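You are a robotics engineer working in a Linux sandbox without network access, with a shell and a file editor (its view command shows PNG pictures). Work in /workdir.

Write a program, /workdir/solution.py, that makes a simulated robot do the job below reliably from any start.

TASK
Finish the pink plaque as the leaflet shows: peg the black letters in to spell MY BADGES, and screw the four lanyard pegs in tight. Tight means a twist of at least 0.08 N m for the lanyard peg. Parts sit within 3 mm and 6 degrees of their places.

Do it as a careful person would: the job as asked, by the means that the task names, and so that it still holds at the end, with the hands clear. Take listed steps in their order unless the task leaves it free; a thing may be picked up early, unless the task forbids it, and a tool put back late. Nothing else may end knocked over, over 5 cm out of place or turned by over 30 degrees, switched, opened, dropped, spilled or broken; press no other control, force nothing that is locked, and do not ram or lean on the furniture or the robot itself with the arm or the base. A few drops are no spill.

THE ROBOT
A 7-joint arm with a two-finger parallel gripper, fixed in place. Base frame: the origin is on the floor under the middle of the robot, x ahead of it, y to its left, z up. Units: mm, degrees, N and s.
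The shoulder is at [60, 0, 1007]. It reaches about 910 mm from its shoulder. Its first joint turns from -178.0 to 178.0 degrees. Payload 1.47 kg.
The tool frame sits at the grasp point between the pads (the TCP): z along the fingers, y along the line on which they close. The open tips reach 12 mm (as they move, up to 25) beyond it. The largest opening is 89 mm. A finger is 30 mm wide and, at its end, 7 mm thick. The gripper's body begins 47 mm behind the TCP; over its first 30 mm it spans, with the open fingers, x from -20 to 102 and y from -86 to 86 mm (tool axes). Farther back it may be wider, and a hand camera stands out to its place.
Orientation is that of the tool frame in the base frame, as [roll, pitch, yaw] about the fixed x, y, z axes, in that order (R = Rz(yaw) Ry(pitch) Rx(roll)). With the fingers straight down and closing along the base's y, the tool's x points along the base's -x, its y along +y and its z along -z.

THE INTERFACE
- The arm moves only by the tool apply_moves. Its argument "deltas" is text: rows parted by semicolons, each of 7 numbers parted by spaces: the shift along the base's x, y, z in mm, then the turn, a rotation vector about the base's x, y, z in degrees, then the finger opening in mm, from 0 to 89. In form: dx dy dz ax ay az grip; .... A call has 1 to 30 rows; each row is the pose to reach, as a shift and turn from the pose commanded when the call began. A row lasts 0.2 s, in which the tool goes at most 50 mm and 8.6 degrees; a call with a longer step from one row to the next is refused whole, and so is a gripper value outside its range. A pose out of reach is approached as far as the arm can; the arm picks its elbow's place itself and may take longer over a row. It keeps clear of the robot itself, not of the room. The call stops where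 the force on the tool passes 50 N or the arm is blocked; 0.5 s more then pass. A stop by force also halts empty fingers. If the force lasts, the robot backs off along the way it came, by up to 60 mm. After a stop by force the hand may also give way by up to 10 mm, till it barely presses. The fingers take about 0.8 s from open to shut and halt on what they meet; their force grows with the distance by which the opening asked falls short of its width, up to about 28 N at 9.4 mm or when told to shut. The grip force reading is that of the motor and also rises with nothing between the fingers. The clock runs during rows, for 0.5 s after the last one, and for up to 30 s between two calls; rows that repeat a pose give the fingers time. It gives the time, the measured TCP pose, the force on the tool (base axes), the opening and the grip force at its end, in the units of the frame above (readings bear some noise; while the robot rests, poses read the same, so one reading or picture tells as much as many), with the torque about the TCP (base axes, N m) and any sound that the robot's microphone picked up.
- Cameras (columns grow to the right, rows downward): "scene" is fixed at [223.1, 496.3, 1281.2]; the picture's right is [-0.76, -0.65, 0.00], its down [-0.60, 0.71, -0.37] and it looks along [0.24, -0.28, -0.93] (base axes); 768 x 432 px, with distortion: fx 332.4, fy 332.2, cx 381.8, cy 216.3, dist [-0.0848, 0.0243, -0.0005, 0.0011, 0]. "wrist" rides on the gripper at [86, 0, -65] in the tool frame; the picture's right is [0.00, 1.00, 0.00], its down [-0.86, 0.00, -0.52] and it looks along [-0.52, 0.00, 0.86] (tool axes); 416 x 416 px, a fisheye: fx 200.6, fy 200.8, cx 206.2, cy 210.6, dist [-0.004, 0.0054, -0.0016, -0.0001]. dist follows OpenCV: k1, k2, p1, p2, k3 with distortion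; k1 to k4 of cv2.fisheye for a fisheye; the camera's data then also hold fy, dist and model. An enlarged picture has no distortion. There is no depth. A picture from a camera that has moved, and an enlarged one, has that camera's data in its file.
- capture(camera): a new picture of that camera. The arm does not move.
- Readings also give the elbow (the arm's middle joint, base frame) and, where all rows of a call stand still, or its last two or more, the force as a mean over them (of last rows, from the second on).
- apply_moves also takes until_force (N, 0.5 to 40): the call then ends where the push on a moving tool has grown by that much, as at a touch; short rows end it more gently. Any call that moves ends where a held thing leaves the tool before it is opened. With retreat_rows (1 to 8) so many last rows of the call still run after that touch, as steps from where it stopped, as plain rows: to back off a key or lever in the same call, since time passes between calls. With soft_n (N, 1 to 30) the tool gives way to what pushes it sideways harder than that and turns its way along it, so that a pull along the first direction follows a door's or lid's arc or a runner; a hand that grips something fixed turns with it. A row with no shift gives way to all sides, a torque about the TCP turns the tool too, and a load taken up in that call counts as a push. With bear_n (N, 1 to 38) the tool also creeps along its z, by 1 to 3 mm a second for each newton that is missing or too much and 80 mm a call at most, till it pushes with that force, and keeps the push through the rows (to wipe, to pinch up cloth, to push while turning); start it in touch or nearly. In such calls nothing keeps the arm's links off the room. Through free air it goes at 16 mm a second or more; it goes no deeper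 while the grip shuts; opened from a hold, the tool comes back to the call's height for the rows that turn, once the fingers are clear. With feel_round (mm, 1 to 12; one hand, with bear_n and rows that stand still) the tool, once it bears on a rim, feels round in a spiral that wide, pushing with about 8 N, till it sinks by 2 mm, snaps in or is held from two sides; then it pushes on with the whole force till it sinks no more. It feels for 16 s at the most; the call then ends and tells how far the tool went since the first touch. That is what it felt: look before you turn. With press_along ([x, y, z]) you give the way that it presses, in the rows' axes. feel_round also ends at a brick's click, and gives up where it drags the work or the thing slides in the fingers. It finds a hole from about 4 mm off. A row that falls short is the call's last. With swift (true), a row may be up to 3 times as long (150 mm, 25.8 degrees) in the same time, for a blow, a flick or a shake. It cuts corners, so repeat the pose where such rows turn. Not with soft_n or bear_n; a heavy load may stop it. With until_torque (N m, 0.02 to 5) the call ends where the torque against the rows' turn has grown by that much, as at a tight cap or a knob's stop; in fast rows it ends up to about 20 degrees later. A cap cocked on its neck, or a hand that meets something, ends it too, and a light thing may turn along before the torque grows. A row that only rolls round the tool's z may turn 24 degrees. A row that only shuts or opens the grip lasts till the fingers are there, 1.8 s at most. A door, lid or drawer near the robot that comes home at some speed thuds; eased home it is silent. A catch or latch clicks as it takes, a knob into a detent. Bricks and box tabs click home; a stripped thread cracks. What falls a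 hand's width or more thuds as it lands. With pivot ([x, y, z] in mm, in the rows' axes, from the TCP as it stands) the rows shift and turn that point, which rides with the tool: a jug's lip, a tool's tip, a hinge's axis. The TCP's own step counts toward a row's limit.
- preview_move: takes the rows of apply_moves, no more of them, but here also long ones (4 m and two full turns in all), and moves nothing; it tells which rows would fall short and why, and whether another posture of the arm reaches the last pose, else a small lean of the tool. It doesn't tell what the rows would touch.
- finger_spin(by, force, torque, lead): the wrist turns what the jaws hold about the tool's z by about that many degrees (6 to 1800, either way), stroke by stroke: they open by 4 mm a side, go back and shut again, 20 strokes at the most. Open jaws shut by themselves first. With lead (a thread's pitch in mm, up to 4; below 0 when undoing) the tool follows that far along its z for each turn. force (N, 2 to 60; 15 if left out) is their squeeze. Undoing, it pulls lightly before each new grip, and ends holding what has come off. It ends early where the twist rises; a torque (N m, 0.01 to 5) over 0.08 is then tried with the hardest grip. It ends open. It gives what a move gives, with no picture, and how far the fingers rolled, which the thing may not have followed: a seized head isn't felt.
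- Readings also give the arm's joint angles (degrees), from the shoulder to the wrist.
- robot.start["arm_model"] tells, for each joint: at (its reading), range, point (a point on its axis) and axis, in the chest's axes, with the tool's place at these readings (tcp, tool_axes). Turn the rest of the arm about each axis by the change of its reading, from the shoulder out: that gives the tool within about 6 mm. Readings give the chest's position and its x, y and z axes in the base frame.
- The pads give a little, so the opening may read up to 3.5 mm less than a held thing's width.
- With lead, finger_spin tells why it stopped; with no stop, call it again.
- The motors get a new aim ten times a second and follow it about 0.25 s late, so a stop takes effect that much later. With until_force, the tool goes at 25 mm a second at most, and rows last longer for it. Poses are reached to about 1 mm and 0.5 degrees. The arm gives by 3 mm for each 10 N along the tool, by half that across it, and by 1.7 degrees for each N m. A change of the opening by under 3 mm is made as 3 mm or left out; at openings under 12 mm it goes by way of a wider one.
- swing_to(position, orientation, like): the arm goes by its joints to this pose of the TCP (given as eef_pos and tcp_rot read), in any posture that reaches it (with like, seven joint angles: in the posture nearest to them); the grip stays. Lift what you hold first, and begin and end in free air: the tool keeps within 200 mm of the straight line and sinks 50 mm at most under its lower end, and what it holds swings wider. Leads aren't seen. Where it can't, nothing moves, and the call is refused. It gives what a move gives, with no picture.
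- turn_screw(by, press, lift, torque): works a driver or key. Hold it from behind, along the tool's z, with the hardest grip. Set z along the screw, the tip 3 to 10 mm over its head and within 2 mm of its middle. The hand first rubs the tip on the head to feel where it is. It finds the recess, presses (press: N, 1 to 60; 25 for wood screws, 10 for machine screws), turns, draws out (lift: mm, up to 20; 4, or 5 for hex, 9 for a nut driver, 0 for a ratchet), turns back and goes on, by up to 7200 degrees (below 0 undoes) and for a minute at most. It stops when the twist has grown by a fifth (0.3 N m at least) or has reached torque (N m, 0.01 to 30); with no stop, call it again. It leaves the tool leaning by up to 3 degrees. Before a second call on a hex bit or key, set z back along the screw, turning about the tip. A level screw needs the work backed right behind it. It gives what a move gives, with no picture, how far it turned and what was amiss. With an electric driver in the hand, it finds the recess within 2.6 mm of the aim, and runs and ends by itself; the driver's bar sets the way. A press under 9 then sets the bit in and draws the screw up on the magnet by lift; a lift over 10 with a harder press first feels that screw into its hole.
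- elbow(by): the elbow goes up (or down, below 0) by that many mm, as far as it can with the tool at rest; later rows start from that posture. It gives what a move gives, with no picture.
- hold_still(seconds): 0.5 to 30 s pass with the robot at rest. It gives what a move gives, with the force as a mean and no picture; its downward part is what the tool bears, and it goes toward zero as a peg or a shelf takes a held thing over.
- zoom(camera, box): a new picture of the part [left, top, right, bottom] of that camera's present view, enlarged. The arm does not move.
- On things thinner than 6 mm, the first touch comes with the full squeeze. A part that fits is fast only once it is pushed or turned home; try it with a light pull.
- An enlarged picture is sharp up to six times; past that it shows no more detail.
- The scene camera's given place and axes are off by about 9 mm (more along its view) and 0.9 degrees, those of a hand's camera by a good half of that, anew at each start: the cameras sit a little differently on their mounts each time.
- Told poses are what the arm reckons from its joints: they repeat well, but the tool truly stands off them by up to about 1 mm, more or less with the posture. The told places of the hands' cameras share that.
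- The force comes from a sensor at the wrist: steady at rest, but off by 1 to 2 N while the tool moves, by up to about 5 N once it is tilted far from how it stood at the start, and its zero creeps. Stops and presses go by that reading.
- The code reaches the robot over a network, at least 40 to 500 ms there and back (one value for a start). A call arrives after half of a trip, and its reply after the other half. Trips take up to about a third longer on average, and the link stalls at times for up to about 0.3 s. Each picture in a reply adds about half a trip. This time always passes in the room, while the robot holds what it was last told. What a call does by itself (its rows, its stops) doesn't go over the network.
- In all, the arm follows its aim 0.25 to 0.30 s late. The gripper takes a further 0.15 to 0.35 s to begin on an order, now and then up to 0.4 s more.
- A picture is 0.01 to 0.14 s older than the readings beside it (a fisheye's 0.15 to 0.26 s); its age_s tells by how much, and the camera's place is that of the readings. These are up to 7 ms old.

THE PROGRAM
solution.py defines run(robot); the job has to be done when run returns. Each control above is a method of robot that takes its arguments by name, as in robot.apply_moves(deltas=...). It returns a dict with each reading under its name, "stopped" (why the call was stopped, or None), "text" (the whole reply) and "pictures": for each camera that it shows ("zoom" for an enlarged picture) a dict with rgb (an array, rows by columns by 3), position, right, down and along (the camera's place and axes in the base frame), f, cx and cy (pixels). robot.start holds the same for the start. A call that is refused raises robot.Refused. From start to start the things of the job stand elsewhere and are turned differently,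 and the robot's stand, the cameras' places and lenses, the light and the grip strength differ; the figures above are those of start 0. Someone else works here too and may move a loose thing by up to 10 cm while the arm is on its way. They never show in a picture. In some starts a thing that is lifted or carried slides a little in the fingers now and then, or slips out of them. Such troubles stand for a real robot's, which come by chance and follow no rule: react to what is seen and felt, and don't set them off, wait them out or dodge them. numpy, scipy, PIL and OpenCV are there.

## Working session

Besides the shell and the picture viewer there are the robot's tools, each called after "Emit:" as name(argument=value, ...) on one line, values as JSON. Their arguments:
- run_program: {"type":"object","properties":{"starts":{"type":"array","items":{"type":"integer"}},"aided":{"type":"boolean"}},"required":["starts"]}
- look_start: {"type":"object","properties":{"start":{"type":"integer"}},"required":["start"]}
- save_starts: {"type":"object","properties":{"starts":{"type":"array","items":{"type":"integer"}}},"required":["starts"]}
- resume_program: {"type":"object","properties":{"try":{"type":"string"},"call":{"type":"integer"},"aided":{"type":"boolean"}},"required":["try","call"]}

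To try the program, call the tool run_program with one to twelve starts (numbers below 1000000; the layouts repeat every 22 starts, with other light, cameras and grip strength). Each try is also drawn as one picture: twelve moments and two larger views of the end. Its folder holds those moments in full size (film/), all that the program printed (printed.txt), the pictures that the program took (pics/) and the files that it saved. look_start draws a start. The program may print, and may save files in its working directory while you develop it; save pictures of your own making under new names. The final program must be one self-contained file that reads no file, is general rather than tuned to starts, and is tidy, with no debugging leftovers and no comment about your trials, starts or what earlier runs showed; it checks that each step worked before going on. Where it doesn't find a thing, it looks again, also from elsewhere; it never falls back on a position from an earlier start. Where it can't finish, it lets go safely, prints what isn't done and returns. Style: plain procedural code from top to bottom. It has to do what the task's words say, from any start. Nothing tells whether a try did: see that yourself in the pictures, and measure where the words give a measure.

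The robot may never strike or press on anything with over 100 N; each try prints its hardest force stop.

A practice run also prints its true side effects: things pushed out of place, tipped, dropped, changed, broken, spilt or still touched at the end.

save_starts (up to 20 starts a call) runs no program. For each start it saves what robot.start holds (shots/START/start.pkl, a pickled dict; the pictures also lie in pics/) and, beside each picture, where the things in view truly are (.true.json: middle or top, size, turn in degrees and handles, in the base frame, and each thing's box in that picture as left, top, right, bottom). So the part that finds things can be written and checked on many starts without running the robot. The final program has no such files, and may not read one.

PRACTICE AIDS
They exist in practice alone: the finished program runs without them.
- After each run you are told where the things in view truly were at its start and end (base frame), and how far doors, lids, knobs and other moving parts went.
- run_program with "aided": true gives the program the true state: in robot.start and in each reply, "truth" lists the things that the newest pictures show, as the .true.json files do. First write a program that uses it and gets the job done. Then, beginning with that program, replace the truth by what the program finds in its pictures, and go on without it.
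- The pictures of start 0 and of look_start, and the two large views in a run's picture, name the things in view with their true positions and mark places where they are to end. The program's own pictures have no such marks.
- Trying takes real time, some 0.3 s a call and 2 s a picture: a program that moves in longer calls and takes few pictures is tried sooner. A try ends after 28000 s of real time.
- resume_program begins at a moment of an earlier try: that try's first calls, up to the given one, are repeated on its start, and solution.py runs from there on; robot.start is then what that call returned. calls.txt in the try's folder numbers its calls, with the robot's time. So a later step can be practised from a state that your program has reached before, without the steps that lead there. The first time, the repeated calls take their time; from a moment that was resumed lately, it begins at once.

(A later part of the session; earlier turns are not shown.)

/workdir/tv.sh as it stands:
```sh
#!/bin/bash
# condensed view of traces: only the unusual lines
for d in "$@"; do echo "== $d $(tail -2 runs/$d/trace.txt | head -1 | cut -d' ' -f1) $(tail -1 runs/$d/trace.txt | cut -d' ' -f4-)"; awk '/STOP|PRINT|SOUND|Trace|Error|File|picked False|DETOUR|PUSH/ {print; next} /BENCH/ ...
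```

Emit:
run_program(starts=[132,141,153,151,136,149,150,138,147,145,154,163], aided=true)

```text
start 132: the program ran to its end; ended at 2219 s after 1254 calls; force stops 0; side effects: none; picture: runs/025_start132/film.png
truly, at the start (base frame, mm): pink badge plaque middle [587.0, 401.0, 750.0], turned -46.0 degrees; thick letter m middle [422.0, 363.0, 758.0], turned -51.0 degrees; thick letter y middle [440.0, 261.0, 752.0], turned 162.0 degrees; thick letter b middle [308.0, 590.0, 747.0], turned -47.0 degrees; thick letter a middle [844.0, 203.0, 749.0], turned 117.0 degrees; thick letter d middle [576.0, 209.0, 758.0], turned -38.0 degrees; thick letter g middle [266.0, 437.0, 753.0], turned -135.0 degrees; thick letter e middle [364.0, 315.0, 750.0], turned -9.0 degrees; thick letter s middle [371.0, 414.0, 758.0], turned -31.0 degrees; lanyard peg middle [642.0, 50.0, 751.0], turned -96.0 degrees; lanyard peg middle [576.0, 77.0, 751.0], turned -117.0 degrees; lanyard peg middle [705.0, -13.0, 751.0], turned -111.0 degrees; lanyard peg middle [752.0, 17.0, 751.0], turned -132.0 degrees; little name plaque middle [252.0, 712.0, 749.0], turned 39.0 degrees; drying strip middle [447.0, 337.0, 748.0], turned -45.0 degrees
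truly, at the end (base frame, mm): pink badge plaque middle [585.0, 399.0, 750.0], turned -46.0 degrees; thick letter m middle [476.0, 547.0, 761.0], turned -45.0 degrees; thick letter y middle [515.0, 507.0, 761.0], turned -45.0 degrees; thick letter b middle [565.0, 456.0, 761.0], turned -46.0 degrees; thick letter a middle [601.0, 419.0, 761.0], turned -45.0 degrees; thick letter d middle [638.0, 382.0, 761.0], turned -46.0 degrees; thick letter g middle [672.0, 348.0, 761.0], turned -45.0 degrees; thick letter e middle [707.0, 313.0, 761.0], turned -45.0 degrees; thick letter s middle [738.0, 281.0, 761.0], turned -46.0 degrees; lanyard peg middle [517.0, 409.0, 776.0], turned -72.0 degrees; lanyard peg middle [440.0, 419.0, 751.0], turned 68.0 degrees; lanyard peg middle [440.0, 487.0, 776.0], turned -159.0 degrees; lanyard peg middle [594.0, 330.0, 776.0], turned -43.0 degrees; drying strip middle [448.0, 338.0, 748.0], turned -45.0 degrees; plaque leaflet middle [807.0, 520.0, 873.0], turned -55.0 degrees
truly, parts that move: red gift box right inner wall turns from 90 (shut) to 0 (open) degrees: 0 at the start, 0 to 0 on the way, 0 at the end; red gift box right wall top turns from 90 (shut) to 0 (open) degrees: 0 at the start, 0 to 0 on the way, 0 at the end; red gift box right front ear turns from 90 (shut) to 0 (open) degrees: -0 at the start, -0 to -0 on the way, -0 at the end; red gift box right outer wall turns from 90 (shut) to 0 (open) degrees: 0 at the start, 0 to 0 on the way, 0 at the end
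Setback in seat_part: it slipped out of the fingers.
Setback in seat_part: the hand met something.
Setback in seat_part: the hand met something.
Setback in seat_part: the hand met something.
Setback in seat_part: the hand met something.
Setback in seat_part: the hand met something.
Setback in seat_part: the hand met something.
Setback in seat_part: the hand met something.
Setback in seat_part: the hand met something.
Setback in seat_part: the hand met something.
Not done: lanyard peg

start 141: the program ran to its end; ended at 1627 s after 812 calls; force stops 0; side effects: none; picture: runs/025_start141/film.png
truly, at the start (base frame, mm): pink badge plaque middle [505.0, 274.0, 750.0], turned -46.0 degrees; thick letter m middle [351.0, 221.0, 758.0], turned -51.0 degrees; thick letter y middle [455.0, 118.0, 758.0], turned -55.0 degrees; thick letter b middle [127.0, 442.0, 747.0], turned -86.0 degrees; thick letter a middle [558.0, 15.0, 758.0], turned -58.0 degrees; thick letter d middle [505.0, 68.0, 758.0], turned -38.0 degrees; thick letter g middle [315.0, 571.0, 750.0], turned 101.0 degrees; thick letter e middle [393.0, 75.0, 750.0], turned 23.0 degrees; thick letter s middle [306.0, 170.0, 750.0], turned 52.0 degrees; lanyard peg middle [786.0, 78.0, 751.0], turned -97.0 degrees; lanyard peg middle [633.0, -132.0, 751.0], turned -51.0 degrees; lanyard peg middle [542.0, -98.0, 751.0], turned -168.0 degrees; lanyard peg middle [467.0, -11.0, 751.0], turned -68.0 degrees; drying strip middle [377.0, 196.0, 748.0], turned -45.0 degrees; drying block middle [648.0, -56.0, 748.0], turned -43.0 degrees
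truly, at the end (base frame, mm): pink badge plaque middle [499.0, 274.0, 750.0], turned -46.0 degrees; thick letter m middle [392.0, 424.0, 761.0], turned -46.0 degrees; thick letter y middle [430.0, 383.0, 761.0], turned -46.0 degrees; thick letter b middle [479.0, 332.0, 761.0], turned -46.0 degrees; thick letter a middle [515.0, 294.0, 761.0], turned -46.0 degrees; thick letter d middle [551.0, 257.0, 761.0], turned -46.0 degrees; thick letter g middle [585.0, 221.0, 761.0], turned -46.0 degrees; thick letter e middle [619.0, 186.0, 761.0], turned -46.0 degrees; thick letter s middle [650.0, 153.0, 761.0], turned -46.0 degrees; lanyard peg middle [431.0, 285.0, 776.0], turned -1.0 degrees; lanyard peg middle [507.0, 205.0, 776.0], turned 39.0 degrees; lanyard peg middle [582.0, 125.0, 776.0], turned 129.0 degrees; lanyard peg middle [355.0, 364.0, 776.0], turned 147.0 degrees; drying strip middle [377.0, 196.0, 748.0], turned -45.0 degrees; plaque leaflet middle [642.0, 491.0, 873.0], turned -29.0 degrees
truly, parts that move: red gift box right inner wall turns from 90 (shut) to 0 (open) degrees: 0 at the start, 0 to 0 on the way, 0 at the end; red gift box right lid wing turns from 90 (shut) to 0 (open) degrees: 0 at the start, 0 to 0 on the way, 0 at the end; red gift box right front ear turns from 90 (shut) to 0 (open) degrees: -0 at the start, -0 to -0 on the way, -0 at the end; red gift box right wall top turns from 90 (shut) to 0 (open) degrees: 0 at the start, 0 to 0 on the way, 0 at the end
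Setback in seat_part: it slipped out of the fingers.
All letters are in and all pegs are tight.

start 153: the program ran to its end; ended at 1885 s after 834 calls; force stops 0; side effects: none; picture: runs/025_start153/film.png
truly, at the start (base frame, mm): pink badge plaque middle [506.0, 465.0, 750.0], turned -44.0 degrees; thick letter m middle [445.0, 173.0, 750.0], turned -117.0 degrees; thick letter y middle [461.0, 308.0, 758.0], turned -56.0 degrees; thick letter b middle [115.0, 520.0, 747.0], turned -109.0 degrees; thick letter a middle [728.0, 239.0, 749.0], turned -153.0 degrees; thick letter d middle [511.0, 256.0, 758.0], turned -39.0 degrees; thick letter g middle [164.0, 459.0, 750.0], turned 65.0 degrees; thick letter e middle [522.0, 106.0, 750.0], turned 69.0 degrees; thick letter s middle [272.0, 371.0, 750.0], turned -98.0 degrees; lanyard peg middle [731.0, 112.0, 751.0], turned 63.0 degrees; lanyard peg middle [628.0, 148.0, 751.0], turned 103.0 degrees; lanyard peg middle [707.0, 49.0, 751.0], turned -27.0 degrees; lanyard peg middle [549.0, 18.0, 749.0], turned -109.0 degrees; drying strip middle [384.0, 386.0, 748.0], turned -46.0 degrees; little name plaque middle [182.0, 712.0, 749.0], turned 39.0 degrees; red gift box right inner wall middle [40.0, 745.0, 741.0], turned to 0.0 degrees (shut 90.0, open 0.0)
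truly, at the end (base frame, mm): pink badge plaque middle [502.0, 463.0, 750.0], turned -45.0 degrees; thick letter m middle [390.0, 610.0, 761.0], turned -45.0 degrees; thick letter y middle [430.0, 570.0, 761.0], turned -45.0 degrees; thick letter b middle [481.0, 520.0, 761.0], turned -45.0 degrees; thick letter a middle [518.0, 484.0, 761.0], turned -44.0 degrees; thick letter d middle [556.0, 447.0, 761.0], turned -45.0 degrees; thick letter g middle [590.0, 412.0, 761.0], turned -45.0 degrees; thick letter e middle [625.0, 378.0, 761.0], turned -45.0 degrees; thick letter s middle [657.0, 347.0, 761.0], turned -44.0 degrees; lanyard peg middle [355.0, 548.0, 776.0], turned 160.0 degrees; lanyard peg middle [434.0, 471.0, 776.0], turned -59.0 degrees; lanyard peg middle [512.0, 394.0, 776.0], turned -50.0 degrees; lanyard peg middle [590.0, 317.0, 776.0], turned 140.0 degrees; drying strip middle [384.0, 386.0, 748.0], turned -46.0 degrees; plaque leaflet middle [677.0, 609.0, 873.0], turned -50.0 degrees
truly, parts that move: red gift box right inner wall turns from 90 (shut) to 0 (open) degrees: 0 at the start, 0 to 0 on the way, 0 at the end; red gift box right wall top turns from 90 (shut) to 0 (open) degrees: 0 at the start, 0 to 0 on the way, 0 at the end
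Setback in seat_part: it slipped out of the fingers.
All letters are in and all pegs are tight.

start 151: the program ran to its end; ended at 1835 s after 906 calls; force stops 1, the hardest at 50 N; side effects: none; picture: runs/025_start151/film.png
truly, at the start (base frame, mm): pink badge plaque middle [397.0, 449.0, 750.0], turned -46.0 degrees; thick letter m middle [198.0, 350.0, 750.0], turned 147.0 degrees; thick letter y middle [301.0, 235.0, 749.0], turned 127.0 degrees; thick letter b middle [118.0, 528.0, 758.0], turned -56.0 degrees; thick letter a middle [432.0, 220.0, 758.0], turned -57.0 degrees; thick letter d middle [378.0, 273.0, 758.0], turned -37.0 degrees; thick letter g middle [22.0, 601.0, 753.0], turned -124.0 degrees; thick letter e middle [251.0, 295.0, 750.0], turned -120.0 degrees; thick letter s middle [87.0, 457.0, 750.0], turned 129.0 degrees; lanyard peg middle [734.0, 280.0, 751.0], turned 56.0 degrees; lanyard peg middle [438.0, 79.0, 751.0], turned -167.0 degrees; lanyard peg middle [553.0, 18.0, 750.0], turned -48.0 degrees; lanyard peg middle [377.0, 167.0, 751.0], turned -116.0 degrees; drying strip middle [249.0, 400.0, 748.0], turned -44.0 degrees
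truly, at the end (base frame, mm): pink badge plaque middle [398.0, 445.0, 750.0], turned -46.0 degrees; thick letter m middle [289.0, 595.0, 761.0], turned -46.0 degrees; thick letter y middle [328.0, 555.0, 761.0], turned -46.0 degrees; thick letter b middle [378.0, 504.0, 761.0], turned -46.0 degrees; thick letter a middle [414.0, 466.0, 761.0], turned -46.0 degrees; thick letter d middle [450.0, 429.0, 761.0], turned -45.0 degrees; thick letter g middle [485.0, 393.0, 761.0], turned -46.0 degrees; thick letter e middle [519.0, 359.0, 761.0], turned -46.0 degrees; thick letter s middle [550.0, 326.0, 761.0], turned -46.0 degrees; lanyard peg middle [406.0, 377.0, 776.0], turned -52.0 degrees; lanyard peg middle [253.0, 534.0, 776.0], turned -173.0 degrees; lanyard peg middle [330.0, 455.0, 776.0], turned -39.0 degrees; lanyard peg middle [483.0, 298.0, 776.0], turned 156.0 degrees; drying strip middle [226.0, 376.0, 748.0], turned -43.0 degrees; plaque leaflet middle [525.0, 667.0, 873.0], turned -39.0 degrees
truly, parts that move: red gift box right inner wall turns from 90 (shut) to 0 (open) degrees: 0 at the start, 0 to 0 on the way, 0 at the end; red gift box right wall top turns from 90 (shut) to 0 (open) degrees: 0 at the start, 0 to 0 on the way, 0 at the end; red gift box right front ear turns from 90 (shut) to 0 (open) degrees: -0 at the start, -0 to -0 on the way, -0 at the end
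Setback in seat_part: it slipped out of the fingers.
Setback in seat_part: the hand met something.
Setback in seat_part: the hand met something.
All letters are in and all pegs are tight.

start 136: the program ran to its end; ended at 2006 s after 961 calls; force stops 0; side effects: none; picture: runs/025_start136/film.png
truly, at the start (base frame, mm): pink badge plaque middle [506.0, 277.0, 750.0], turned -42.0 degrees; thick letter m middle [351.0, 221.0, 758.0], turned -51.0 degrees; thick letter y middle [455.0, 118.0, 758.0], turned -55.0 degrees; thick letter b middle [247.0, 326.0, 758.0], turned -57.0 degrees; thick letter a middle [791.0, 67.0, 749.0], turned 64.0 degrees; thick letter d middle [505.0, 68.0, 758.0], turned -38.0 degrees; thick letter g middle [114.0, 455.0, 750.0], turned -63.0 degrees; thick letter e middle [349.0, 126.0, 750.0], turned 40.0 degrees; thick letter s middle [253.0, 232.0, 749.0], turned -89.0 degrees; lanyard peg middle [703.0, -82.0, 751.0], turned 78.0 degrees; lanyard peg middle [397.0, 65.0, 751.0], turned 63.0 degrees; lanyard peg middle [456.0, -9.0, 751.0], turned -134.0 degrees; lanyard peg middle [524.0, -57.0, 751.0], turned 76.0 degrees; little name plaque middle [181.0, 571.0, 749.0], turned 39.0 degrees; drying strip middle [377.0, 196.0, 748.0], turned -45.0 degrees; red gift box right inner wall middle [40.0, 603.0, 741.0], turned to 0.0 degrees (shut 90.0, open 0.0)
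truly, at the end (base frame, mm): pink badge plaque middle [508.0, 272.0, 750.0], turned -42.0 degrees; thick letter m middle [390.0, 415.0, 761.0], turned -43.0 degrees; thick letter y middle [431.0, 377.0, 761.0], turned -42.0 degrees; thick letter b middle [484.0, 329.0, 761.0], turned -43.0 degrees; thick letter a middle [522.0, 294.0, 761.0], turned -42.0 degrees; thick letter d middle [561.0, 259.0, 761.0], turned -42.0 degrees; thick letter g middle [597.0, 226.0, 761.0], turned -42.0 degrees; thick letter e middle [634.0, 193.0, 761.0], turned -42.0 degrees; thick letter s middle [667.0, 163.0, 761.0], turned -43.0 degrees; lanyard peg middle [520.0, 204.0, 776.0], turned 41.0 degrees; lanyard peg middle [439.0, 278.0, 776.0], turned 57.0 degrees; lanyard peg middle [358.0, 353.0, 776.0], turned 39.0 degrees; lanyard peg middle [602.0, 130.0, 776.0], turned 90.0 degrees; drying strip middle [366.0, 186.0, 748.0], turned -46.0 degrees; plaque leaflet middle [659.0, 467.0, 873.0], turned -53.0 degrees
truly, parts that move: red gift box right inner wall turns from 90 (shut) to 0 (open) degrees: 0 at the start, 0 to 0 on the way, 0 at the end; red gift box right wall top turns from 90 (shut) to 0 (open) degrees: 0 at the start, 0 to 0 on the way, 0 at the end; red gift box right front ear turns from 90 (shut) to 0 (open) degrees: -0 at the start, -0 to -0 on the way, -0 at the end
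Setback in seat_part: it is not where it was.
Setback in seat_part: it slipped out of the fingers.
All letters are in and all pegs are tight.

start 149: the program ran to its end; ended at 2132 s after 1190 calls; force stops 1, the hardest at 50 N; side effects: none; picture: runs/025_start149/film.png
truly, at the start (base frame, mm): pink badge plaque middle [572.0, 353.0, 750.0], turned -42.0 degrees; thick letter m middle [288.0, 320.0, 750.0], turned -152.0 degrees; thick letter y middle [546.0, 59.0, 749.0], turned -49.0 degrees; thick letter b middle [318.0, 397.0, 758.0], turned -57.0 degrees; thick letter a middle [589.0, 13.0, 749.0], turned -126.0 degrees; thick letter d middle [576.0, 138.0, 758.0], turned -38.0 degrees; thick letter g middle [173.0, 533.0, 750.0], turned 129.0 degrees; thick letter e middle [445.0, 171.0, 750.0], turned -133.0 degrees; thick letter s middle [336.0, 591.0, 750.0], turned 173.0 degrees; lanyard peg middle [674.0, 5.0, 772.0], turned -45.0 degrees; lanyard peg middle [659.0, -40.0, 751.0], turned -46.0 degrees; lanyard peg middle [728.0, -70.0, 751.0], turned -71.0 degrees; lanyard peg middle [797.0, 125.0, 751.0], turned -113.0 degrees; drying strip middle [447.0, 267.0, 748.0], turned -45.0 degrees; little name plaque middle [252.0, 641.0, 749.0], turned 39.0 degrees
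truly, at the end (base frame, mm): pink badge plaque middle [570.0, 353.0, 750.0], turned -42.0 degrees; thick letter m middle [451.0, 495.0, 761.0], turned -42.0 degrees; thick letter y middle [493.0, 457.0, 761.0], turned -42.0 degrees; thick letter b middle [546.0, 410.0, 761.0], turned -42.0 degrees; thick letter a middle [584.0, 375.0, 761.0], turned -42.0 degrees; thick letter d middle [624.0, 341.0, 761.0], turned -42.0 degrees; thick letter g middle [661.0, 308.0, 761.0], turned -42.0 degrees; thick letter e middle [697.0, 276.0, 761.0], turned -42.0 degrees; thick letter s middle [731.0, 246.0, 761.0], turned -41.0 degrees; lanyard peg middle [419.0, 431.0, 776.0], turned 176.0 degrees; lanyard peg middle [423.0, 361.0, 751.0], turned -35.0 degrees; lanyard peg middle [583.0, 285.0, 776.0], turned 156.0 degrees; lanyard peg middle [501.0, 358.0, 776.0], turned 18.0 degrees; drying strip middle [447.0, 267.0, 748.0], turned -45.0 degrees; plaque leaflet middle [841.0, 398.0, 873.0], turned -49.0 degrees
truly, parts that move: red gift box right inner wall turns from 90 (shut) to 0 (open) degrees: 0 at the start, 0 to 0 on the way, 0 at the end; red gift box right wall top turns from 90 (shut) to 0 (open) degrees: 0 at the start, 0 to 0 on the way, 0 at the end; red gift box right front ear turns from 90 (shut) to 0 (open) degrees: -0 at the start, -0 to -0 on the way, -0 at the end; red gift box right outer wall turns from 90 (shut) to 0 (open) degrees: 0 at the start, 0 to 0 on the way, 0 at the end
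Setback in seat_part: it slipped out of the fingers.
Setback in seat_part: the hand met something.
Setback in seat_part: the hand met something.
Setback in seat_part: the hand met something.
Setback in seat_part: the hand met something.
Setback in seat_part: the hand met something.
Setback in seat_part: the hand met something.
Setback in seat_part: the hand met something.
Setback in seat_part: the hand met something.
Setback in seat_part: the hand met something.
Not done: lanyard peg

start 150: the program ran to its end; ended at 1894 s after 906 calls; force stops 0; side effects: none; picture: runs/025_start150/film.png
truly, at the start (base frame, mm): pink badge plaque middle [403.0, 388.0, 750.0], turned -47.0 degrees; thick letter m middle [201.0, 261.0, 750.0], turned 35.0 degrees; thick letter y middle [354.0, 226.0, 758.0], turned -54.0 degrees; thick letter b middle [173.0, 603.0, 747.0], turned -140.0 degrees; thick letter a middle [428.0, 53.0, 749.0], turned 58.0 degrees; thick letter d middle [357.0, 115.0, 748.0], turned -41.0 degrees; thick letter g middle [105.0, 397.0, 752.0], turned 115.0 degrees; thick letter e middle [261.0, 199.0, 750.0], turned -147.0 degrees; thick letter s middle [198.0, 378.0, 758.0], turned -30.0 degrees; lanyard peg middle [568.0, -37.0, 751.0], turned 71.0 degrees; lanyard peg middle [492.0, -49.0, 751.0], turned -65.0 degrees; lanyard peg middle [691.0, 101.0, 751.0], turned -48.0 degrees; lanyard peg middle [721.0, 196.0, 751.0], turned -58.0 degrees; drying strip middle [276.0, 302.0, 748.0], turned -44.0 degrees; plaque leaflet middle [594.0, 548.0, 873.0], turned -49.0 degrees
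truly, at the end (base frame, mm): pink badge plaque middle [401.0, 385.0, 750.0], turned -47.0 degrees; thick letter m middle [294.0, 536.0, 761.0], turned -46.0 degrees; thick letter y middle [333.0, 495.0, 761.0], turned -46.0 degrees; thick letter b middle [382.0, 443.0, 761.0], turned -47.0 degrees; thick letter a middle [418.0, 406.0, 761.0], turned -47.0 degrees; thick letter d middle [454.0, 368.0, 761.0], turned -47.0 degrees; thick letter g middle [488.0, 332.0, 761.0], turned -47.0 degrees; thick letter e middle [521.0, 297.0, 761.0], turned -47.0 degrees; thick letter s middle [552.0, 264.0, 761.0], turned -47.0 degrees; lanyard peg middle [257.0, 476.0, 776.0], turned 175.0 degrees; lanyard peg middle [484.0, 236.0, 776.0], turned -70.0 degrees; lanyard peg middle [333.0, 396.0, 776.0], turned 21.0 degrees; lanyard peg middle [409.0, 316.0, 776.0], turned 94.0 degrees; drying strip middle [266.0, 292.0, 748.0], turned -43.0 degrees; plaque leaflet middle [594.0, 548.0, 873.0], turned -49.0 degrees
truly, parts that move: red gift box right inner wall turns from 90 (shut) to 0 (open) degrees: 0 at the start, 0 to 0 on the way, 0 at the end; red gift box right wall top turns from 90 (shut) to 0 (open) degrees: 0 at the start, 0 to 0 on the way, 0 at the end; red gift box right outer wall turns from 90 (shut) to 0 (open) degrees: 0 at the start, 0 to 0 on the way, 0 at the end; red gift box right back ear turns from 90 (shut) to 0 (open) degrees: 0 at the start, 0 to 0 on the way, 0 at the end
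Setback in seat_part: it slipped out of the fingers.
All letters are in and all pegs are tight.

start 138: the program ran to its end; ended at 1842 s after 784 calls; force stops 0; side effects: none; picture: runs/025_start138/film.png
truly, at the start (base frame, mm): pink badge plaque middle [517.0, 344.0, 750.0], turned -49.0 degrees; thick letter m middle [351.0, 292.0, 758.0], turned -51.0 degrees; thick letter y middle [455.0, 189.0, 758.0], turned -55.0 degrees; thick letter b middle [208.0, 547.0, 747.0], turned -151.0 degrees; thick letter a middle [558.0, 86.0, 758.0], turned -58.0 degrees; thick letter d middle [505.0, 138.0, 758.0], turned -38.0 degrees; thick letter g middle [108.0, 523.0, 750.0], turned 13.0 degrees; thick letter e middle [273.0, 268.0, 750.0], turned 72.0 degrees; thick letter s middle [216.0, 356.0, 751.0], turned 37.0 degrees; lanyard peg middle [807.0, 163.0, 751.0], turned -18.0 degrees; lanyard peg middle [390.0, 132.0, 751.0], turned -101.0 degrees; lanyard peg middle [708.0, 91.0, 751.0], turned 78.0 degrees; lanyard peg middle [530.0, 19.0, 751.0], turned 64.0 degrees; drying strip middle [377.0, 267.0, 748.0], turned -45.0 degrees; little name plaque middle [181.0, 641.0, 749.0], turned 39.0 degrees
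truly, at the end (base frame, mm): pink badge plaque middle [511.0, 343.0, 750.0], turned -49.0 degrees; thick letter m middle [410.0, 498.0, 761.0], turned -49.0 degrees; thick letter y middle [447.0, 455.0, 761.0], turned -49.0 degrees; thick letter b middle [494.0, 401.0, 761.0], turned -49.0 degrees; thick letter a middle [528.0, 362.0, 761.0], turned -48.0 degrees; thick letter d middle [563.0, 324.0, 761.0], turned -49.0 degrees; thick letter g middle [596.0, 286.0, 761.0], turned -49.0 degrees; thick letter e middle [628.0, 249.0, 761.0], turned -49.0 degrees; thick letter s middle [657.0, 216.0, 761.0], turned -49.0 degrees; lanyard peg middle [589.0, 191.0, 776.0], turned 122.0 degrees; lanyard peg middle [371.0, 439.0, 776.0], turned 156.0 degrees; lanyard peg middle [444.0, 356.0, 776.0], turned -17.0 degrees; lanyard peg middle [516.0, 273.0, 776.0], turned 3.0 degrees; drying strip middle [377.0, 267.0, 748.0], turned -45.0 degrees; plaque leaflet middle [724.0, 512.0, 873.0], turned -38.0 degrees
truly, parts that move: red gift box right inner wall turns from 90 (shut) to 0 (open) degrees: 0 at the start, 0 to 0 on the way, 0 at the end; red gift box right wall top turns from 90 (shut) to 0 (open) degrees: 0 at the start, 0 to 0 on the way, 0 at the end; red gift box right front ear turns from 90 (shut) to 0 (open) degrees: -0 at the start, -0 to -0 on the way, -0 at the end
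Setback in seat_part: it slipped out of the fingers.
All letters are in and all pegs are tight.

start 147: the program ran to its end; ended at 2162 s after 1078 calls; force stops 0; side effects: none; picture: runs/025_start147/film.png
truly, at the start (base frame, mm): pink badge plaque middle [555.0, 459.0, 750.0], turned -50.0 degrees; thick letter m middle [294.0, 389.0, 750.0], turned 116.0 degrees; thick letter y middle [467.0, 192.0, 748.0], turned -160.0 degrees; thick letter b middle [374.0, 318.0, 747.0], turned 40.0 degrees; thick letter a middle [593.0, 192.0, 758.0], turned -58.0 degrees; thick letter d middle [769.0, 160.0, 748.0], turned -103.0 degrees; thick letter g middle [270.0, 688.0, 750.0], turned 72.0 degrees; thick letter e middle [437.0, 347.0, 758.0], turned -34.0 degrees; thick letter s middle [137.0, 578.0, 750.0], turned 110.0 degrees; lanyard peg middle [568.0, 76.0, 751.0], turned -129.0 degrees; lanyard peg middle [732.0, 77.0, 751.0], turned 78.0 degrees; lanyard peg middle [419.0, 242.0, 751.0], turned -122.0 degrees; lanyard peg middle [650.0, 46.0, 751.0], turned 176.0 degrees; drying strip middle [412.0, 373.0, 748.0], turned -45.0 degrees; drying block middle [674.0, 111.0, 748.0], turned -45.0 degrees
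truly, at the end (base frame, mm): pink badge plaque middle [553.0, 456.0, 750.0], turned -50.0 degrees; thick letter m middle [455.0, 612.0, 761.0], turned -50.0 degrees; thick letter y middle [491.0, 570.0, 761.0], turned -50.0 degrees; thick letter b middle [537.0, 515.0, 761.0], turned -50.0 degrees; thick letter a middle [570.0, 475.0, 761.0], turned -50.0 degrees; thick letter d middle [604.0, 435.0, 761.0], turned -50.0 degrees; thick letter g middle [635.0, 398.0, 761.0], turned -50.0 degrees; thick letter e middle [667.0, 360.0, 761.0], turned -50.0 degrees; thick letter s middle [696.0, 326.0, 761.0], turned -50.0 degrees; lanyard peg middle [627.0, 302.0, 776.0], turned 175.0 degrees; lanyard peg middle [556.0, 387.0, 776.0], turned -54.0 degrees; lanyard peg middle [414.0, 555.0, 776.0], turned 161.0 degrees; lanyard peg middle [485.0, 471.0, 776.0], turned -35.0 degrees; drying strip middle [412.0, 373.0, 748.0], turned -45.0 degrees; plaque leaflet middle [806.0, 533.0, 873.0], turned -40.0 degrees
truly, parts that move: red gift box right inner wall turns from 90 (shut) to 0 (open) degrees: 0 at the start, 0 to 0 on the way, 0 at the end; red gift box right wall top turns from 90 (shut) to 0 (open) degrees: 0 at the start, 0 to 0 on the way, 0 at the end; red gift box right front ear turns from 90 (shut) to 0 (open) degrees: -0 at the start, -0 to -0 on the way, -0 at the end; red gift box right back ear turns from 90 (shut) to 0 (open) degrees: 0 at the start, 0 to 0 on the way, 0 at the end
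Setback in seat_part: it is not where it was.
Setback in seat_part: the hand met something.
Setback in seat_part: the hand met something.
Setback in seat_part: it slipped out of the fingers.
Setback in seat_part: it is not where it was.
All letters are in and all pegs are tight.

start 145: the program ran to its end; ended at 1779 s after 732 calls; force stops 0; side effects: none; picture: runs/025_start145/film.png
truly, at the start (base frame, mm): pink badge plaque middle [410.0, 465.0, 750.0], turned -41.0 degrees; thick letter m middle [316.0, 328.0, 758.0], turned -51.0 degrees; thick letter y middle [455.0, 57.0, 748.0], turned -140.0 degrees; thick letter b middle [212.0, 432.0, 758.0], turned -57.0 degrees; thick letter a middle [522.0, 121.0, 758.0], turned -58.0 degrees; thick letter d middle [702.0, 260.0, 748.0], turned 31.0 degrees; thick letter g middle [84.0, 580.0, 750.0], turned -106.0 degrees; thick letter e middle [366.0, 277.0, 758.0], turned -34.0 degrees; thick letter s middle [236.0, 322.0, 750.0], turned -135.0 degrees; lanyard peg middle [626.0, 127.0, 751.0], turned 136.0 degrees; lanyard peg middle [590.0, 169.0, 751.0], turned 137.0 degrees; lanyard peg middle [642.0, -35.0, 750.0], turned -51.0 degrees; lanyard peg middle [689.0, 95.0, 751.0], turned 58.0 degrees; drying strip middle [341.0, 302.0, 748.0], turned -45.0 degrees
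truly, at the end (base frame, mm): pink badge plaque middle [408.0, 462.0, 750.0], turned -41.0 degrees; thick letter m middle [287.0, 601.0, 761.0], turned -41.0 degrees; thick letter y middle [329.0, 565.0, 761.0], turned -41.0 degrees; thick letter b middle [383.0, 519.0, 761.0], turned -41.0 degrees; thick letter a middle [422.0, 485.0, 761.0], turned -41.0 degrees; thick letter d middle [462.0, 450.0, 761.0], turned -41.0 degrees; thick letter g middle [499.0, 418.0, 761.0], turned -41.0 degrees; thick letter e middle [537.0, 386.0, 761.0], turned -41.0 degrees; thick letter s middle [570.0, 357.0, 761.0], turned -41.0 degrees; lanyard peg middle [506.0, 323.0, 776.0], turned -68.0 degrees; lanyard peg middle [256.0, 538.0, 776.0], turned 179.0 degrees; lanyard peg middle [423.0, 394.0, 776.0], turned -52.0 degrees; lanyard peg middle [339.0, 466.0, 776.0], turned -46.0 degrees; drying strip middle [341.0, 302.0, 748.0], turned -45.0 degrees; little name plaque middle [146.0, 677.0, 749.0], turned 39.0 degrees
truly, parts that move: red gift box right inner wall turns from 90 (shut) to 0 (open) degrees: 0 at the start, 0 to 0 on the way, 0 at the end; red gift box right wall top turns from 90 (shut) to 0 (open) degrees: 0 at the start, 0 to 0 on the way, 0 at the end; red gift box right front ear turns from 90 (shut) to 0 (open) degrees: -0 at the start, -0 to -0 on the way, -0 at the end; red gift box right outer wall turns from 90 (shut) to 0 (open) degrees: 0 at the start, 0 to 0 on the way, 0 at the end
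Setback in seat_part: it slipped out of the fingers.
All letters are in and all pegs are tight.

start 154: the program did not end by itself; ended at 1639 s after 896 calls; force stops 0; side effects: none; picture: runs/025_start154/film.png
truly, at the start (base frame, mm): pink badge plaque middle [587.0, 401.0, 750.0], turned -46.0 degrees; thick letter m middle [422.0, 363.0, 758.0], turned -51.0 degrees; thick letter y middle [440.0, 261.0, 752.0], turned 162.0 degrees; thick letter b middle [308.0, 590.0, 747.0], turned -47.0 degrees; thick letter a middle [844.0, 203.0, 749.0], turned 117.0 degrees; thick letter d middle [576.0, 209.0, 758.0], turned -38.0 degrees; thick letter g middle [266.0, 437.0, 753.0], turned -135.0 degrees; thick letter e middle [364.0, 315.0, 750.0], turned -9.0 degrees; thick letter s middle [371.0, 414.0, 758.0], turned -31.0 degrees; lanyard peg middle [642.0, 50.0, 751.0], turned -96.0 degrees; lanyard peg middle [576.0, 77.0, 751.0], turned -117.0 degrees; lanyard peg middle [705.0, -13.0, 751.0], turned -111.0 degrees; lanyard peg middle [752.0, 17.0, 751.0], turned -132.0 degrees; drying strip middle [447.0, 337.0, 748.0], turned -45.0 degrees
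truly, at the end (base frame, mm): pink badge plaque middle [584.0, 400.0, 750.0], turned -46.0 degrees; thick letter m middle [475.0, 549.0, 761.0], turned -46.0 degrees; thick letter y middle [514.0, 509.0, 761.0], turned -46.0 degrees; thick letter b middle [564.0, 458.0, 761.0], turned -46.0 degrees; thick letter a middle [600.0, 421.0, 761.0], turned -46.0 degrees; thick letter d middle [637.0, 383.0, 761.0], turned -46.0 degrees; thick letter g middle [671.0, 348.0, 761.0], turned -46.0 degrees; thick letter e middle [705.0, 313.0, 761.0], turned -46.0 degrees; thick letter s middle [736.0, 281.0, 761.0], turned -46.0 degrees; lanyard peg middle [516.0, 410.0, 776.0], turned -68.0 degrees; lanyard peg middle [440.0, 418.0, 751.0], turned -139.0 degrees; lanyard peg middle [439.0, 489.0, 776.0], turned -155.0 degrees; lanyard peg middle [592.0, 331.0, 776.0], turned 129.0 degrees; drying strip middle [447.0, 337.0, 748.0], turned -45.0 degrees; little name plaque middle [252.0, 712.0, 749.0], turned 39.0 degrees; plaque leaflet middle [807.0, 520.0, 873.0], turned -55.0 degrees
truly, parts that move: red gift box right lid wing turns from 90 (shut) to 0 (open) degrees: 0 at the start, 0 to 0 on the way, 0 at the end; red gift box lid turns from 90 (shut) to 0 (open) degrees: -0 at the start, -0 to -0 on the way, -0 at the end; red gift box right front ear turns from 90 (shut) to 0 (open) degrees: -0 at the start, -0 to -0 on the way, -0 at the end; red gift box right inner wall turns from 90 (shut) to 0 (open) degrees: 0 at the start, 0 to 0 on the way, 0 at the end; red gift box right wall top turns from 90 (shut) to 0 (open) degrees: 0 at the start, 0 to 0 on the way, 0 at the end
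Setback in seat_part: it slipped out of the fingers.
Setback in seat_part: it slipped out of the fingers.
Setback in seat_part: the hand met something.
Setback in seat_part: the hand met something.
Setback in seat_part: the hand met something.

start 163: the program ran to its end; ended at 1856 s after 934 calls; force stops 0; side effects: none; picture: runs/025_start163/film.png
truly, at the start (base frame, mm): pink badge plaque middle [505.0, 274.0, 750.0], turned -46.0 degrees; thick letter m middle [351.0, 221.0, 758.0], turned -51.0 degrees; thick letter y middle [455.0, 118.0, 758.0], turned -55.0 degrees; thick letter b middle [127.0, 442.0, 747.0], turned -86.0 degrees; thick letter a middle [558.0, 15.0, 758.0], turned -58.0 degrees; thick letter d middle [505.0, 68.0, 758.0], turned -38.0 degrees; thick letter g middle [315.0, 571.0, 750.0], turned 101.0 degrees; thick letter e middle [393.0, 75.0, 750.0], turned 23.0 degrees; thick letter s middle [306.0, 170.0, 750.0], turned 52.0 degrees; lanyard peg middle [786.0, 78.0, 751.0], turned -97.0 degrees; lanyard peg middle [633.0, -132.0, 751.0], turned -51.0 degrees; lanyard peg middle [542.0, -98.0, 751.0], turned -168.0 degrees; lanyard peg middle [467.0, -11.0, 751.0], turned -68.0 degrees; drying strip middle [377.0, 196.0, 748.0], turned -45.0 degrees; plaque leaflet middle [642.0, 491.0, 873.0], turned -29.0 degrees
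truly, at the end (base frame, mm): pink badge plaque middle [503.0, 273.0, 750.0], turned -47.0 degrees; thick letter m middle [396.0, 424.0, 761.0], turned -46.0 degrees; thick letter y middle [435.0, 383.0, 761.0], turned -46.0 degrees; thick letter b middle [484.0, 332.0, 761.0], turned -47.0 degrees; thick letter a middle [519.0, 294.0, 761.0], turned -47.0 degrees; thick letter d middle [555.0, 256.0, 761.0], turned -47.0 degrees; thick letter g middle [589.0, 220.0, 761.0], turned -47.0 degrees; thick letter e middle [623.0, 185.0, 761.0], turned -47.0 degrees; thick letter s middle [654.0, 152.0, 761.0], turned -47.0 degrees; lanyard peg middle [359.0, 365.0, 776.0], turned 112.0 degrees; lanyard peg middle [435.0, 285.0, 776.0], turned -26.0 degrees; lanyard peg middle [586.0, 125.0, 776.0], turned -96.0 degrees; lanyard peg middle [510.0, 205.0, 776.0], turned -83.0 degrees; drying strip middle [361.0, 180.0, 748.0], turned -46.0 degrees; plaque leaflet middle [642.0, 491.0, 873.0], turned -29.0 degrees
truly, parts that move: red gift box right front ear turns from 90 (shut) to 0 (open) degrees: -0 at the start, -0 to -0 on the way, -0 at the end; red gift box right inner wall turns from 90 (shut) to 0 (open) degrees: 0 at the start, 0 to 0 on the way, 0 at the end; red gift box right wall top turns from 90 (shut) to 0 (open) degrees: 0 at the start, 0 to 0 on the way, 0 at the end; red gift box right outer wall turns from 90 (shut) to 0 (open) degrees: 0 at the start, 0 to 0 on the way, 0 at the end; red gift box right back ear turns from 90 (shut) to 0 (open) degrees: 0 at the start, 0 to 0 on the way, 0 at the end
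Setback in seat_part: it slipped out of the fingers.
Setback in seat_part: it slipped out of the fingers.
All letters are in and all pegs are tight.
```

```bash
cd /workdir; ls runs/025_start154; cat runs/025_start154/watchdog.txt | head -20; tail -5 runs/025_start154/trace.txt | cut -c1-200; tail -3 runs/025_start154/calls.txt; tail -5 runs/025_start154/printed.txt; grep -H "" runs/025_*/stops.txt | cut -c1-260; grep -h "felt\| mount" runs/025_*/trace.txt | cut -c1-120; grep -H real runs/025_*/trace.txt | cut -c1-100
```

```text
calls.txt
film
film.png
pics
printed.txt
solution.py
state1.pkl
state2.pkl
state3.pkl
state4.pkl
state5.pkl
state6.pkl
state7.pkl
state8.pkl
state9.pkl
stops.txt
trace.txt
watchdog.txt
[1530s #161 c662] PRINT Setback in seat_part: the hand met something.
[1599s #175 c708] SURVEY 14 A*B*D*E*G*M*S*Y*ll*l*l* ['strip', 'block'] True [583.9, 399.8, 759.5]
[1599s #175 c708] BENCH A*B*D*E*G*M*S*Y*ll*l*l* ['strip', 'block'] True
[1632s #176 c715]    plaque [-0.16, 0.05, -0.0] 0.0  1 0 doubt 3
[1632s #176 c715] MOVE lanyard peg None PUSH
894 1636.7 s swing_to
895 1638.8 s apply_moves
896 1639.0 s zoom
Setback in seat_part: it slipped out of the fingers.
Setback in seat_part: it slipped out of the fingers.
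Setback in seat_part: the hand met something.
Setback in seat_part: the hand met something.
Setback in seat_part: the hand met something.
runs/025_start149/stops.txt:[1641s] stopped in row 3: the force on the tool passed its limit at 50 N (the readings are from after the stop); the commanded pose is now the measured one [0.2, 0.6, 0.9] [455.8, 326.6, 772.7] ['send', 'glide', 'g', 'push_clear', '
runs/025_start151/stops.txt:[1192s] stopped in row 3: the force on the tool passed its limit at 50 N (the readings are from after the stop); the commanded pose is now the measured one [1.9, 0.3, 2.6] [255.2, 460.5, 773.2] ['send', 'glide', 'g', 'push_clear', '
[46s #8 c30] felt 759.47 seen 759.25
[46s #8 c30] mount [-2.22, 3.15, 0.45, 0.23, 0.32, -0.4] [587.5, 401.2, 759.4]
[53s #8 c31] felt 759.07 seen 758.52
[53s #8 c31] mount [5.03, 2.57, 0.28, 0.69, 0.04, 0.31] [506.6, 276.5, 758.9]
[55s #8 c28] felt 759.47 seen 758.56
[55s #8 c28] mount [1.3, -0.03, -2.71, -0.15, 0.08, 0.14] [516.6, 344.6, 759.1]
[50s #8 c30] felt 759.17 seen 759.95
[50s #8 c30] mount [0.41, 0.47, 1.78, -0.11, 0.04, -0.34] [504.8, 273.3, 759.5]
[56s #8 c27] felt 759.17 seen 759.05
[56s #8 c27] mount [-4.9, -0.12, 3.18, 0.49, -0.57, 0.6] [409.6, 465.2, 759.1]
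[52s #8 c30] felt 758.67 seen 757.35
[52s #8 c30] mount [0.46, -0.94, -0.24, 0.16, -0.57, 0.15] [555.1, 459.7, 758.1]
[46s #8 c31] felt 759.17 seen 759.2
[46s #8 c31] mount [0.98, 1.54, 3.06, -0.02, -0.2, 0.1] [572.0, 352.4, 759.2]
[48s #8 c27] felt 759.37 seen 759.07
[48s #8 c27] mount [3.16, 0.38, -5.71, -0.38, -0.14, -0.16] [402.6, 387.8, 759.3]
[48s #8 c29] felt 759.47 seen 759.82
[48s #8 c29] mount [5.3, 1.0, -2.01, -0.17, -0.23, 0.38] [397.3, 448.5, 759.6]
[58s #8 c29] felt 759.27 seen 758.97
[58s #8 c29] mount [5.06, 2.94, 2.54, -0.17, -0.09, -0.08] [505.9, 465.0, 759.2]
[58s #10 c34] felt 759.57 seen 759.12
[58s #10 c34] mount [7.76, -3.07, -9.8, -0.37, 0.32, -0.05] [587.1, 401.4, 759.4]
[47s #8 c29] felt 759.47 seen 759.2
[47s #8 c29] mount [-3.74, -5.34, 7.4, 0.17, 0.16, -0.12] [504.9, 273.6, 759.4]
runs/025_start132/trace.txt:[2219s #245 c1009] real 3687 MB 584
runs/025_start136/trace.txt:[2006s #182 c779] real 3480 MB 543
runs/025_start138/trace.txt:[1842s #150 c634] real 3297 MB 333
runs/025_start141/trace.txt:[1627s #154 c658] real 3013 MB 350
runs/025_start145/trace.txt:[1778s #139 c593] real 3315 MB 566
runs/025_start147/trace.txt:[2162s #205 c873] real 3730 MB 558
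runs/025_start149/trace.txt:[2132s #233 c957] real 3563 MB 574
runs/025_start150/trace.txt:[1894s #168 c738] real 3418 MB 571
runs/025_start151/trace.txt:[1835s #175 c731] real 3342 MB 566
runs/025_start153/trace.txt:[1885s #156 c678] real 3341 MB 538
runs/025_start163/trace.txt:[1856s #175 c759] real 3444 MB 577
```

```bash
cd /workdir; ./tv.sh 025_start132 025_start149 025_start151 025_start147 025_start154 | grep -v "SURVEY\|BENCH\|Setback in seat_part: the hand\|MOVE.*None" | sed 's/theta.*//' | cut -c1-150 | awk '/^==/{n=0} n++<22'
```

```text
== 025_start132 [2219s real 3687 MB 584
[44s #8 c29]   STOP in feel_height short by [0.4, -0.1, 7.2] F [-0.4, -0.1, 1.1]
[283s #47 c157] MOVE A DETOUR at [844.0, 204.0, 750.0] tilt 12.0 cost 6.7 w 45.0 
[301s #49 c163]   picked False w 88.8 of 45.0
[311s #50 c169] MOVE A DETOUR at [843.0, 204.0, 753.0] tilt 13.0 cost 6.7 w 45.0 
[700s #107 c399] PRINT INJECT channel -200.0 gap 32.0
[704s #107 c401] PRINT Setback in seat_part: it slipped out of the fingers.
[929s #120 c467] MOVE lanyard peg DETOUR at [634.0, 52.0, 752.0] tilt 82.0 cost 1.4 w 25.9 
[1173s #135 c549] MOVE lanyard peg DETOUR at [752.0, 24.0, 752.0] tilt 82.0 cost 6.6 w 50.0 
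[1432s #151 c641] PUSH [433.9, 424.3, 754.8] None
[1432s #151 c641] PUSH widening [-123.7, -94.0, 14.4] ([-163.6, -97.7, 28.2], [-19.3, -19.3, 0.0])
[1446s #151 c646]   STOP in push_clear short by [0.1, 0.5, 3.9] F [-0.2, 0.4, 0.5]
[1482s #157 c667] PUSH [434.8, 423.9, 752.2] None
[1482s #157 c667] PUSH widening [-122.7, -93.6, 11.8] ([-162.7, -97.7, 28.2], [-19.3, -19.3, 0.0])
[1495s #157 c672]   STOP in push_clear short by [0.3, 1.1, 3.8] F [-0.3, 0.1, 0.7]
[1531s #163 c693] PUSH [434.6, 423.7, 752.5] None
[1531s #163 c693] PUSH widening [-122.8, -93.8, 12.1] ([-162.7, -97.7, 28.2], [-19.3, -19.3, 0.0])
[1541s #163 c698]   STOP in push_clear short by [0.6, 0.3, 3.8] F [-0.3, 0.0, 1.2]
[1665s #179 c754] PUSH [434.6, 423.9, 752.9] None
[1665s #179 c754] PUSH widening [-122.9, -93.7, 12.5] ([-162.8, -97.4, 28.2], [-19.5, -19.5, 0.0])
[1676s #179 c759]   STOP in push_clear short by [0.5, 0.2, 3.8] F [-0.1, 0.6, 0.1]
[1717s #185 c780] PUSH [434.6, 423.8, 752.7] None
== 025_start149 [2132s real 3563 MB 574
[44s #8 c30]   STOP in feel_height short by [0.2, -0.6, 7.0] F [-0.1, 0.0, 0.0]
[795s #101 c385] MOVE lanyard peg DETOUR at [651.0, -41.0, 751.0] tilt 83.0 cost 0.9 w 25.9 
[828s #103 c403] PRINT INJECT channel -40.0 gap 32.0
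[832s #103 c405] PRINT Setback in seat_part: it slipped out of the fingers.
[856s #108 c419] MOVE lanyard peg DETOUR at [805.0, 123.0, 751.0] tilt 82.0 cost 2.2 w 25.9 
[1104s #123 c501] MOVE lanyard peg DETOUR at [735.0, -67.0, 752.0] tilt 83.0 cost 3.0 w 25.9 
[1365s #139 c587] PUSH [430.4, 358.0, 751.7] None
[1365s #139 c587] PUSH widening [-109.8, -89.7, 11.5] ([-70.1, -96.3, 28.2], [-20.3, -20.3, 0.0])
[1375s #139 c592]   STOP in push_clear short by [0.4, 0.2, 3.9] F [-0.2, -0.1, 0.8]
[1408s #145 c612] PUSH [428.7, 355.4, 752.2] None
[1408s #145 c612] PUSH widening [-109.3, -92.8, 12.0] ([-69.5, -96.4, 28.2], [-20.3, -20.2, 0.0])
[1422s #145 c617]   STOP in push_clear short by [0.0, 0.3, 3.8] F [0.0, 0.1, 0.8]
[1453s #151 c637] PUSH [428.8, 355.8, 751.7] None
[1453s #151 c637] PUSH widening [-109.6, -92.4, 11.5] ([-69.7, -96.3, 28.2], [-20.3, -20.2, 0.0])
[1463s #151 c642]   STOP in push_clear short by [0.5, 0.2, 4.2] F [0.2, 0.4, 0.5]
[1570s #167 c700] PUSH [429.0, 355.6, 752.6] None
[1570s #167 c700] PUSH widening [-109.3, -92.4, 12.4] ([-69.4, -96.2, 28.2], [-20.3, -20.4, 0.0])
[1582s #167 c705]   STOP in push_clear short by [0.5, -0.4, 3.9] F [0.0, -0.1, 0.8]
[1625s #173 c726] PUSH [428.7, 355.5, 752.2] None
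[1625s #173 c726] PUSH widening [-109.4, -92.7, 12.0] ([-69.6, -96.2, 28.2], [-20.3, -20.4, 0.0])
[1641s #173 c731]   STOP in push_clear short by [-0.4, 0.2, 4.3] F [0.2, 0.6, 0.9]
== 025_start151 [1835s real 3342 MB 566
[47s #8 c28]   STOP in feel_height short by [-0.1, 0.3, 6.7] F [-0.3, -0.1, 0.1]
[518s #79 c271] MOVE S DETOUR at [88.0, 457.0, 754.0] tilt 2.0 cost 0.7 w 35.1 
[695s #100 c364] PRINT INJECT channel -140.0 gap 28.0
[699s #100 c366] PRINT Setback in seat_part: it slipped out of the fingers.
[1136s #122 c485] PUSH [286.1, 434.5, 752.5] None
[1136s #122 c485] PUSH widening [-67.0, -89.8, 11.9] ([-106.9, -93.7, 28.2], [-21.9, -22.4, 0.0])
[1151s #122 c490]   STOP in push_clear short by [0.2, -0.4, 3.8] F [1.0, -1.0, 1.5]
[1179s #128 c507] PUSH [285.6, 434.3, 752.3] None
[1179s #128 c507] PUSH widening [-67.3, -90.3, 11.7] ([-107.2, -93.7, 28.2], [-21.9, -22.4, 0.0])
[1192s #128 c512]   STOP in push_clear short by [-0.2, -0.2, 4.4] F [1.9, 0.3, 2.6]
[1224s #134 c530] PUSH [285.2, 433.7, 751.7] None
[1224s #134 c530] PUSH widening [-67.2, -91.0, 11.1] ([-107.1, -93.7, 28.2], [-21.9, -22.4, 0.0])
[1550s #157 c642] MOVE lanyard peg DETOUR at [285.0, 434.0, 753.0] tilt 83.0 cost 5.2 w 50.0 
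== 025_start147 [2162s real 3730 MB 558
[50s #8 c29]   STOP in feel_height short by [0.4, -0.2, 8.3] F [0.1, 0.1, 0.1]
[502s #68 c250] PRINT Setback in seat_part: it is not where it was.
[556s #75 c275]   STOP in pick_up short by [0.5, -0.1, 5.7] F [0.0, -1.5, 0.0]
[608s #82 c300]   STOP in pick_up short by [-0.2, 0.6, 4.1] F [0.2, -1.4, 0.2]
[1005s #132 c508] PRINT INJECT channel 160.0 gap 33.0
[1009s #132 c510] PRINT Setback in seat_part: it slipped out of the fingers.
[1231s #145 c575] MOVE lanyard peg DETOUR at [653.0, 41.0, 748.0] tilt 93.0 cost 3.4 w 50.0 
[1309s #153 c614] PRINT Setback in seat_part: it is not where it was.
[1544s #166 c676] MOVE lanyard peg DETOUR at [726.0, 74.0, 750.0] tilt 83.0 cost 4.3 w 50.0 
[1812s #182 c761] PUSH [532.5, 339.1, 750.7] ([558.3, 312.4, 770.5], [-97.3, 100.7, 0.0], [32.0, 37.0, 0.0, 99.0, 0.0, 44.0, 78.0])
[1869s #187 c785] MOVE lanyard peg DETOUR at [436.0, 437.0, 750.0] tilt 82.0 cost 4.0 w 50.0 
[56s #10 c33]   STOP in feel_height short by [0.2, -0.5, 7.4] F [0.0, 0.5, 0.1]
[316s #49 c167] MOVE A DETOUR at [844.0, 204.0, 751.0] tilt 12.0 cost 6.8 w 45.0 
[702s #105 c376] PRINT INJECT channel -180.0 gap 32.0
[706s #105 c378] PRINT Setback in seat_part: it slipped out of the fingers.
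[749s #112 c400]   STOP in pick_up short by [-0.0, -0.1, 2.5] F [-1.7, -0.5, 0.1]
[922s #118 c443] MOVE lanyard peg DETOUR at [634.0, 53.0, 752.0] tilt 82.0 cost 1.4 w 25.9 
[1171s #133 c525] MOVE lanyard peg DETOUR at [752.0, 24.0, 753.0] tilt 82.0 cost 6.6 w 50.0 
[1201s #135 c540] PRINT Setback in seat_part: it slipped out of the fingers.
[1418s #149 c605] PUSH [434.3, 423.4, 752.3] None
[1418s #149 c605] PUSH widening [-122.2, -94.5, 11.9] ([-162.1, -98.1, 28.2], [-19.0, -19.0, 0.0])
```

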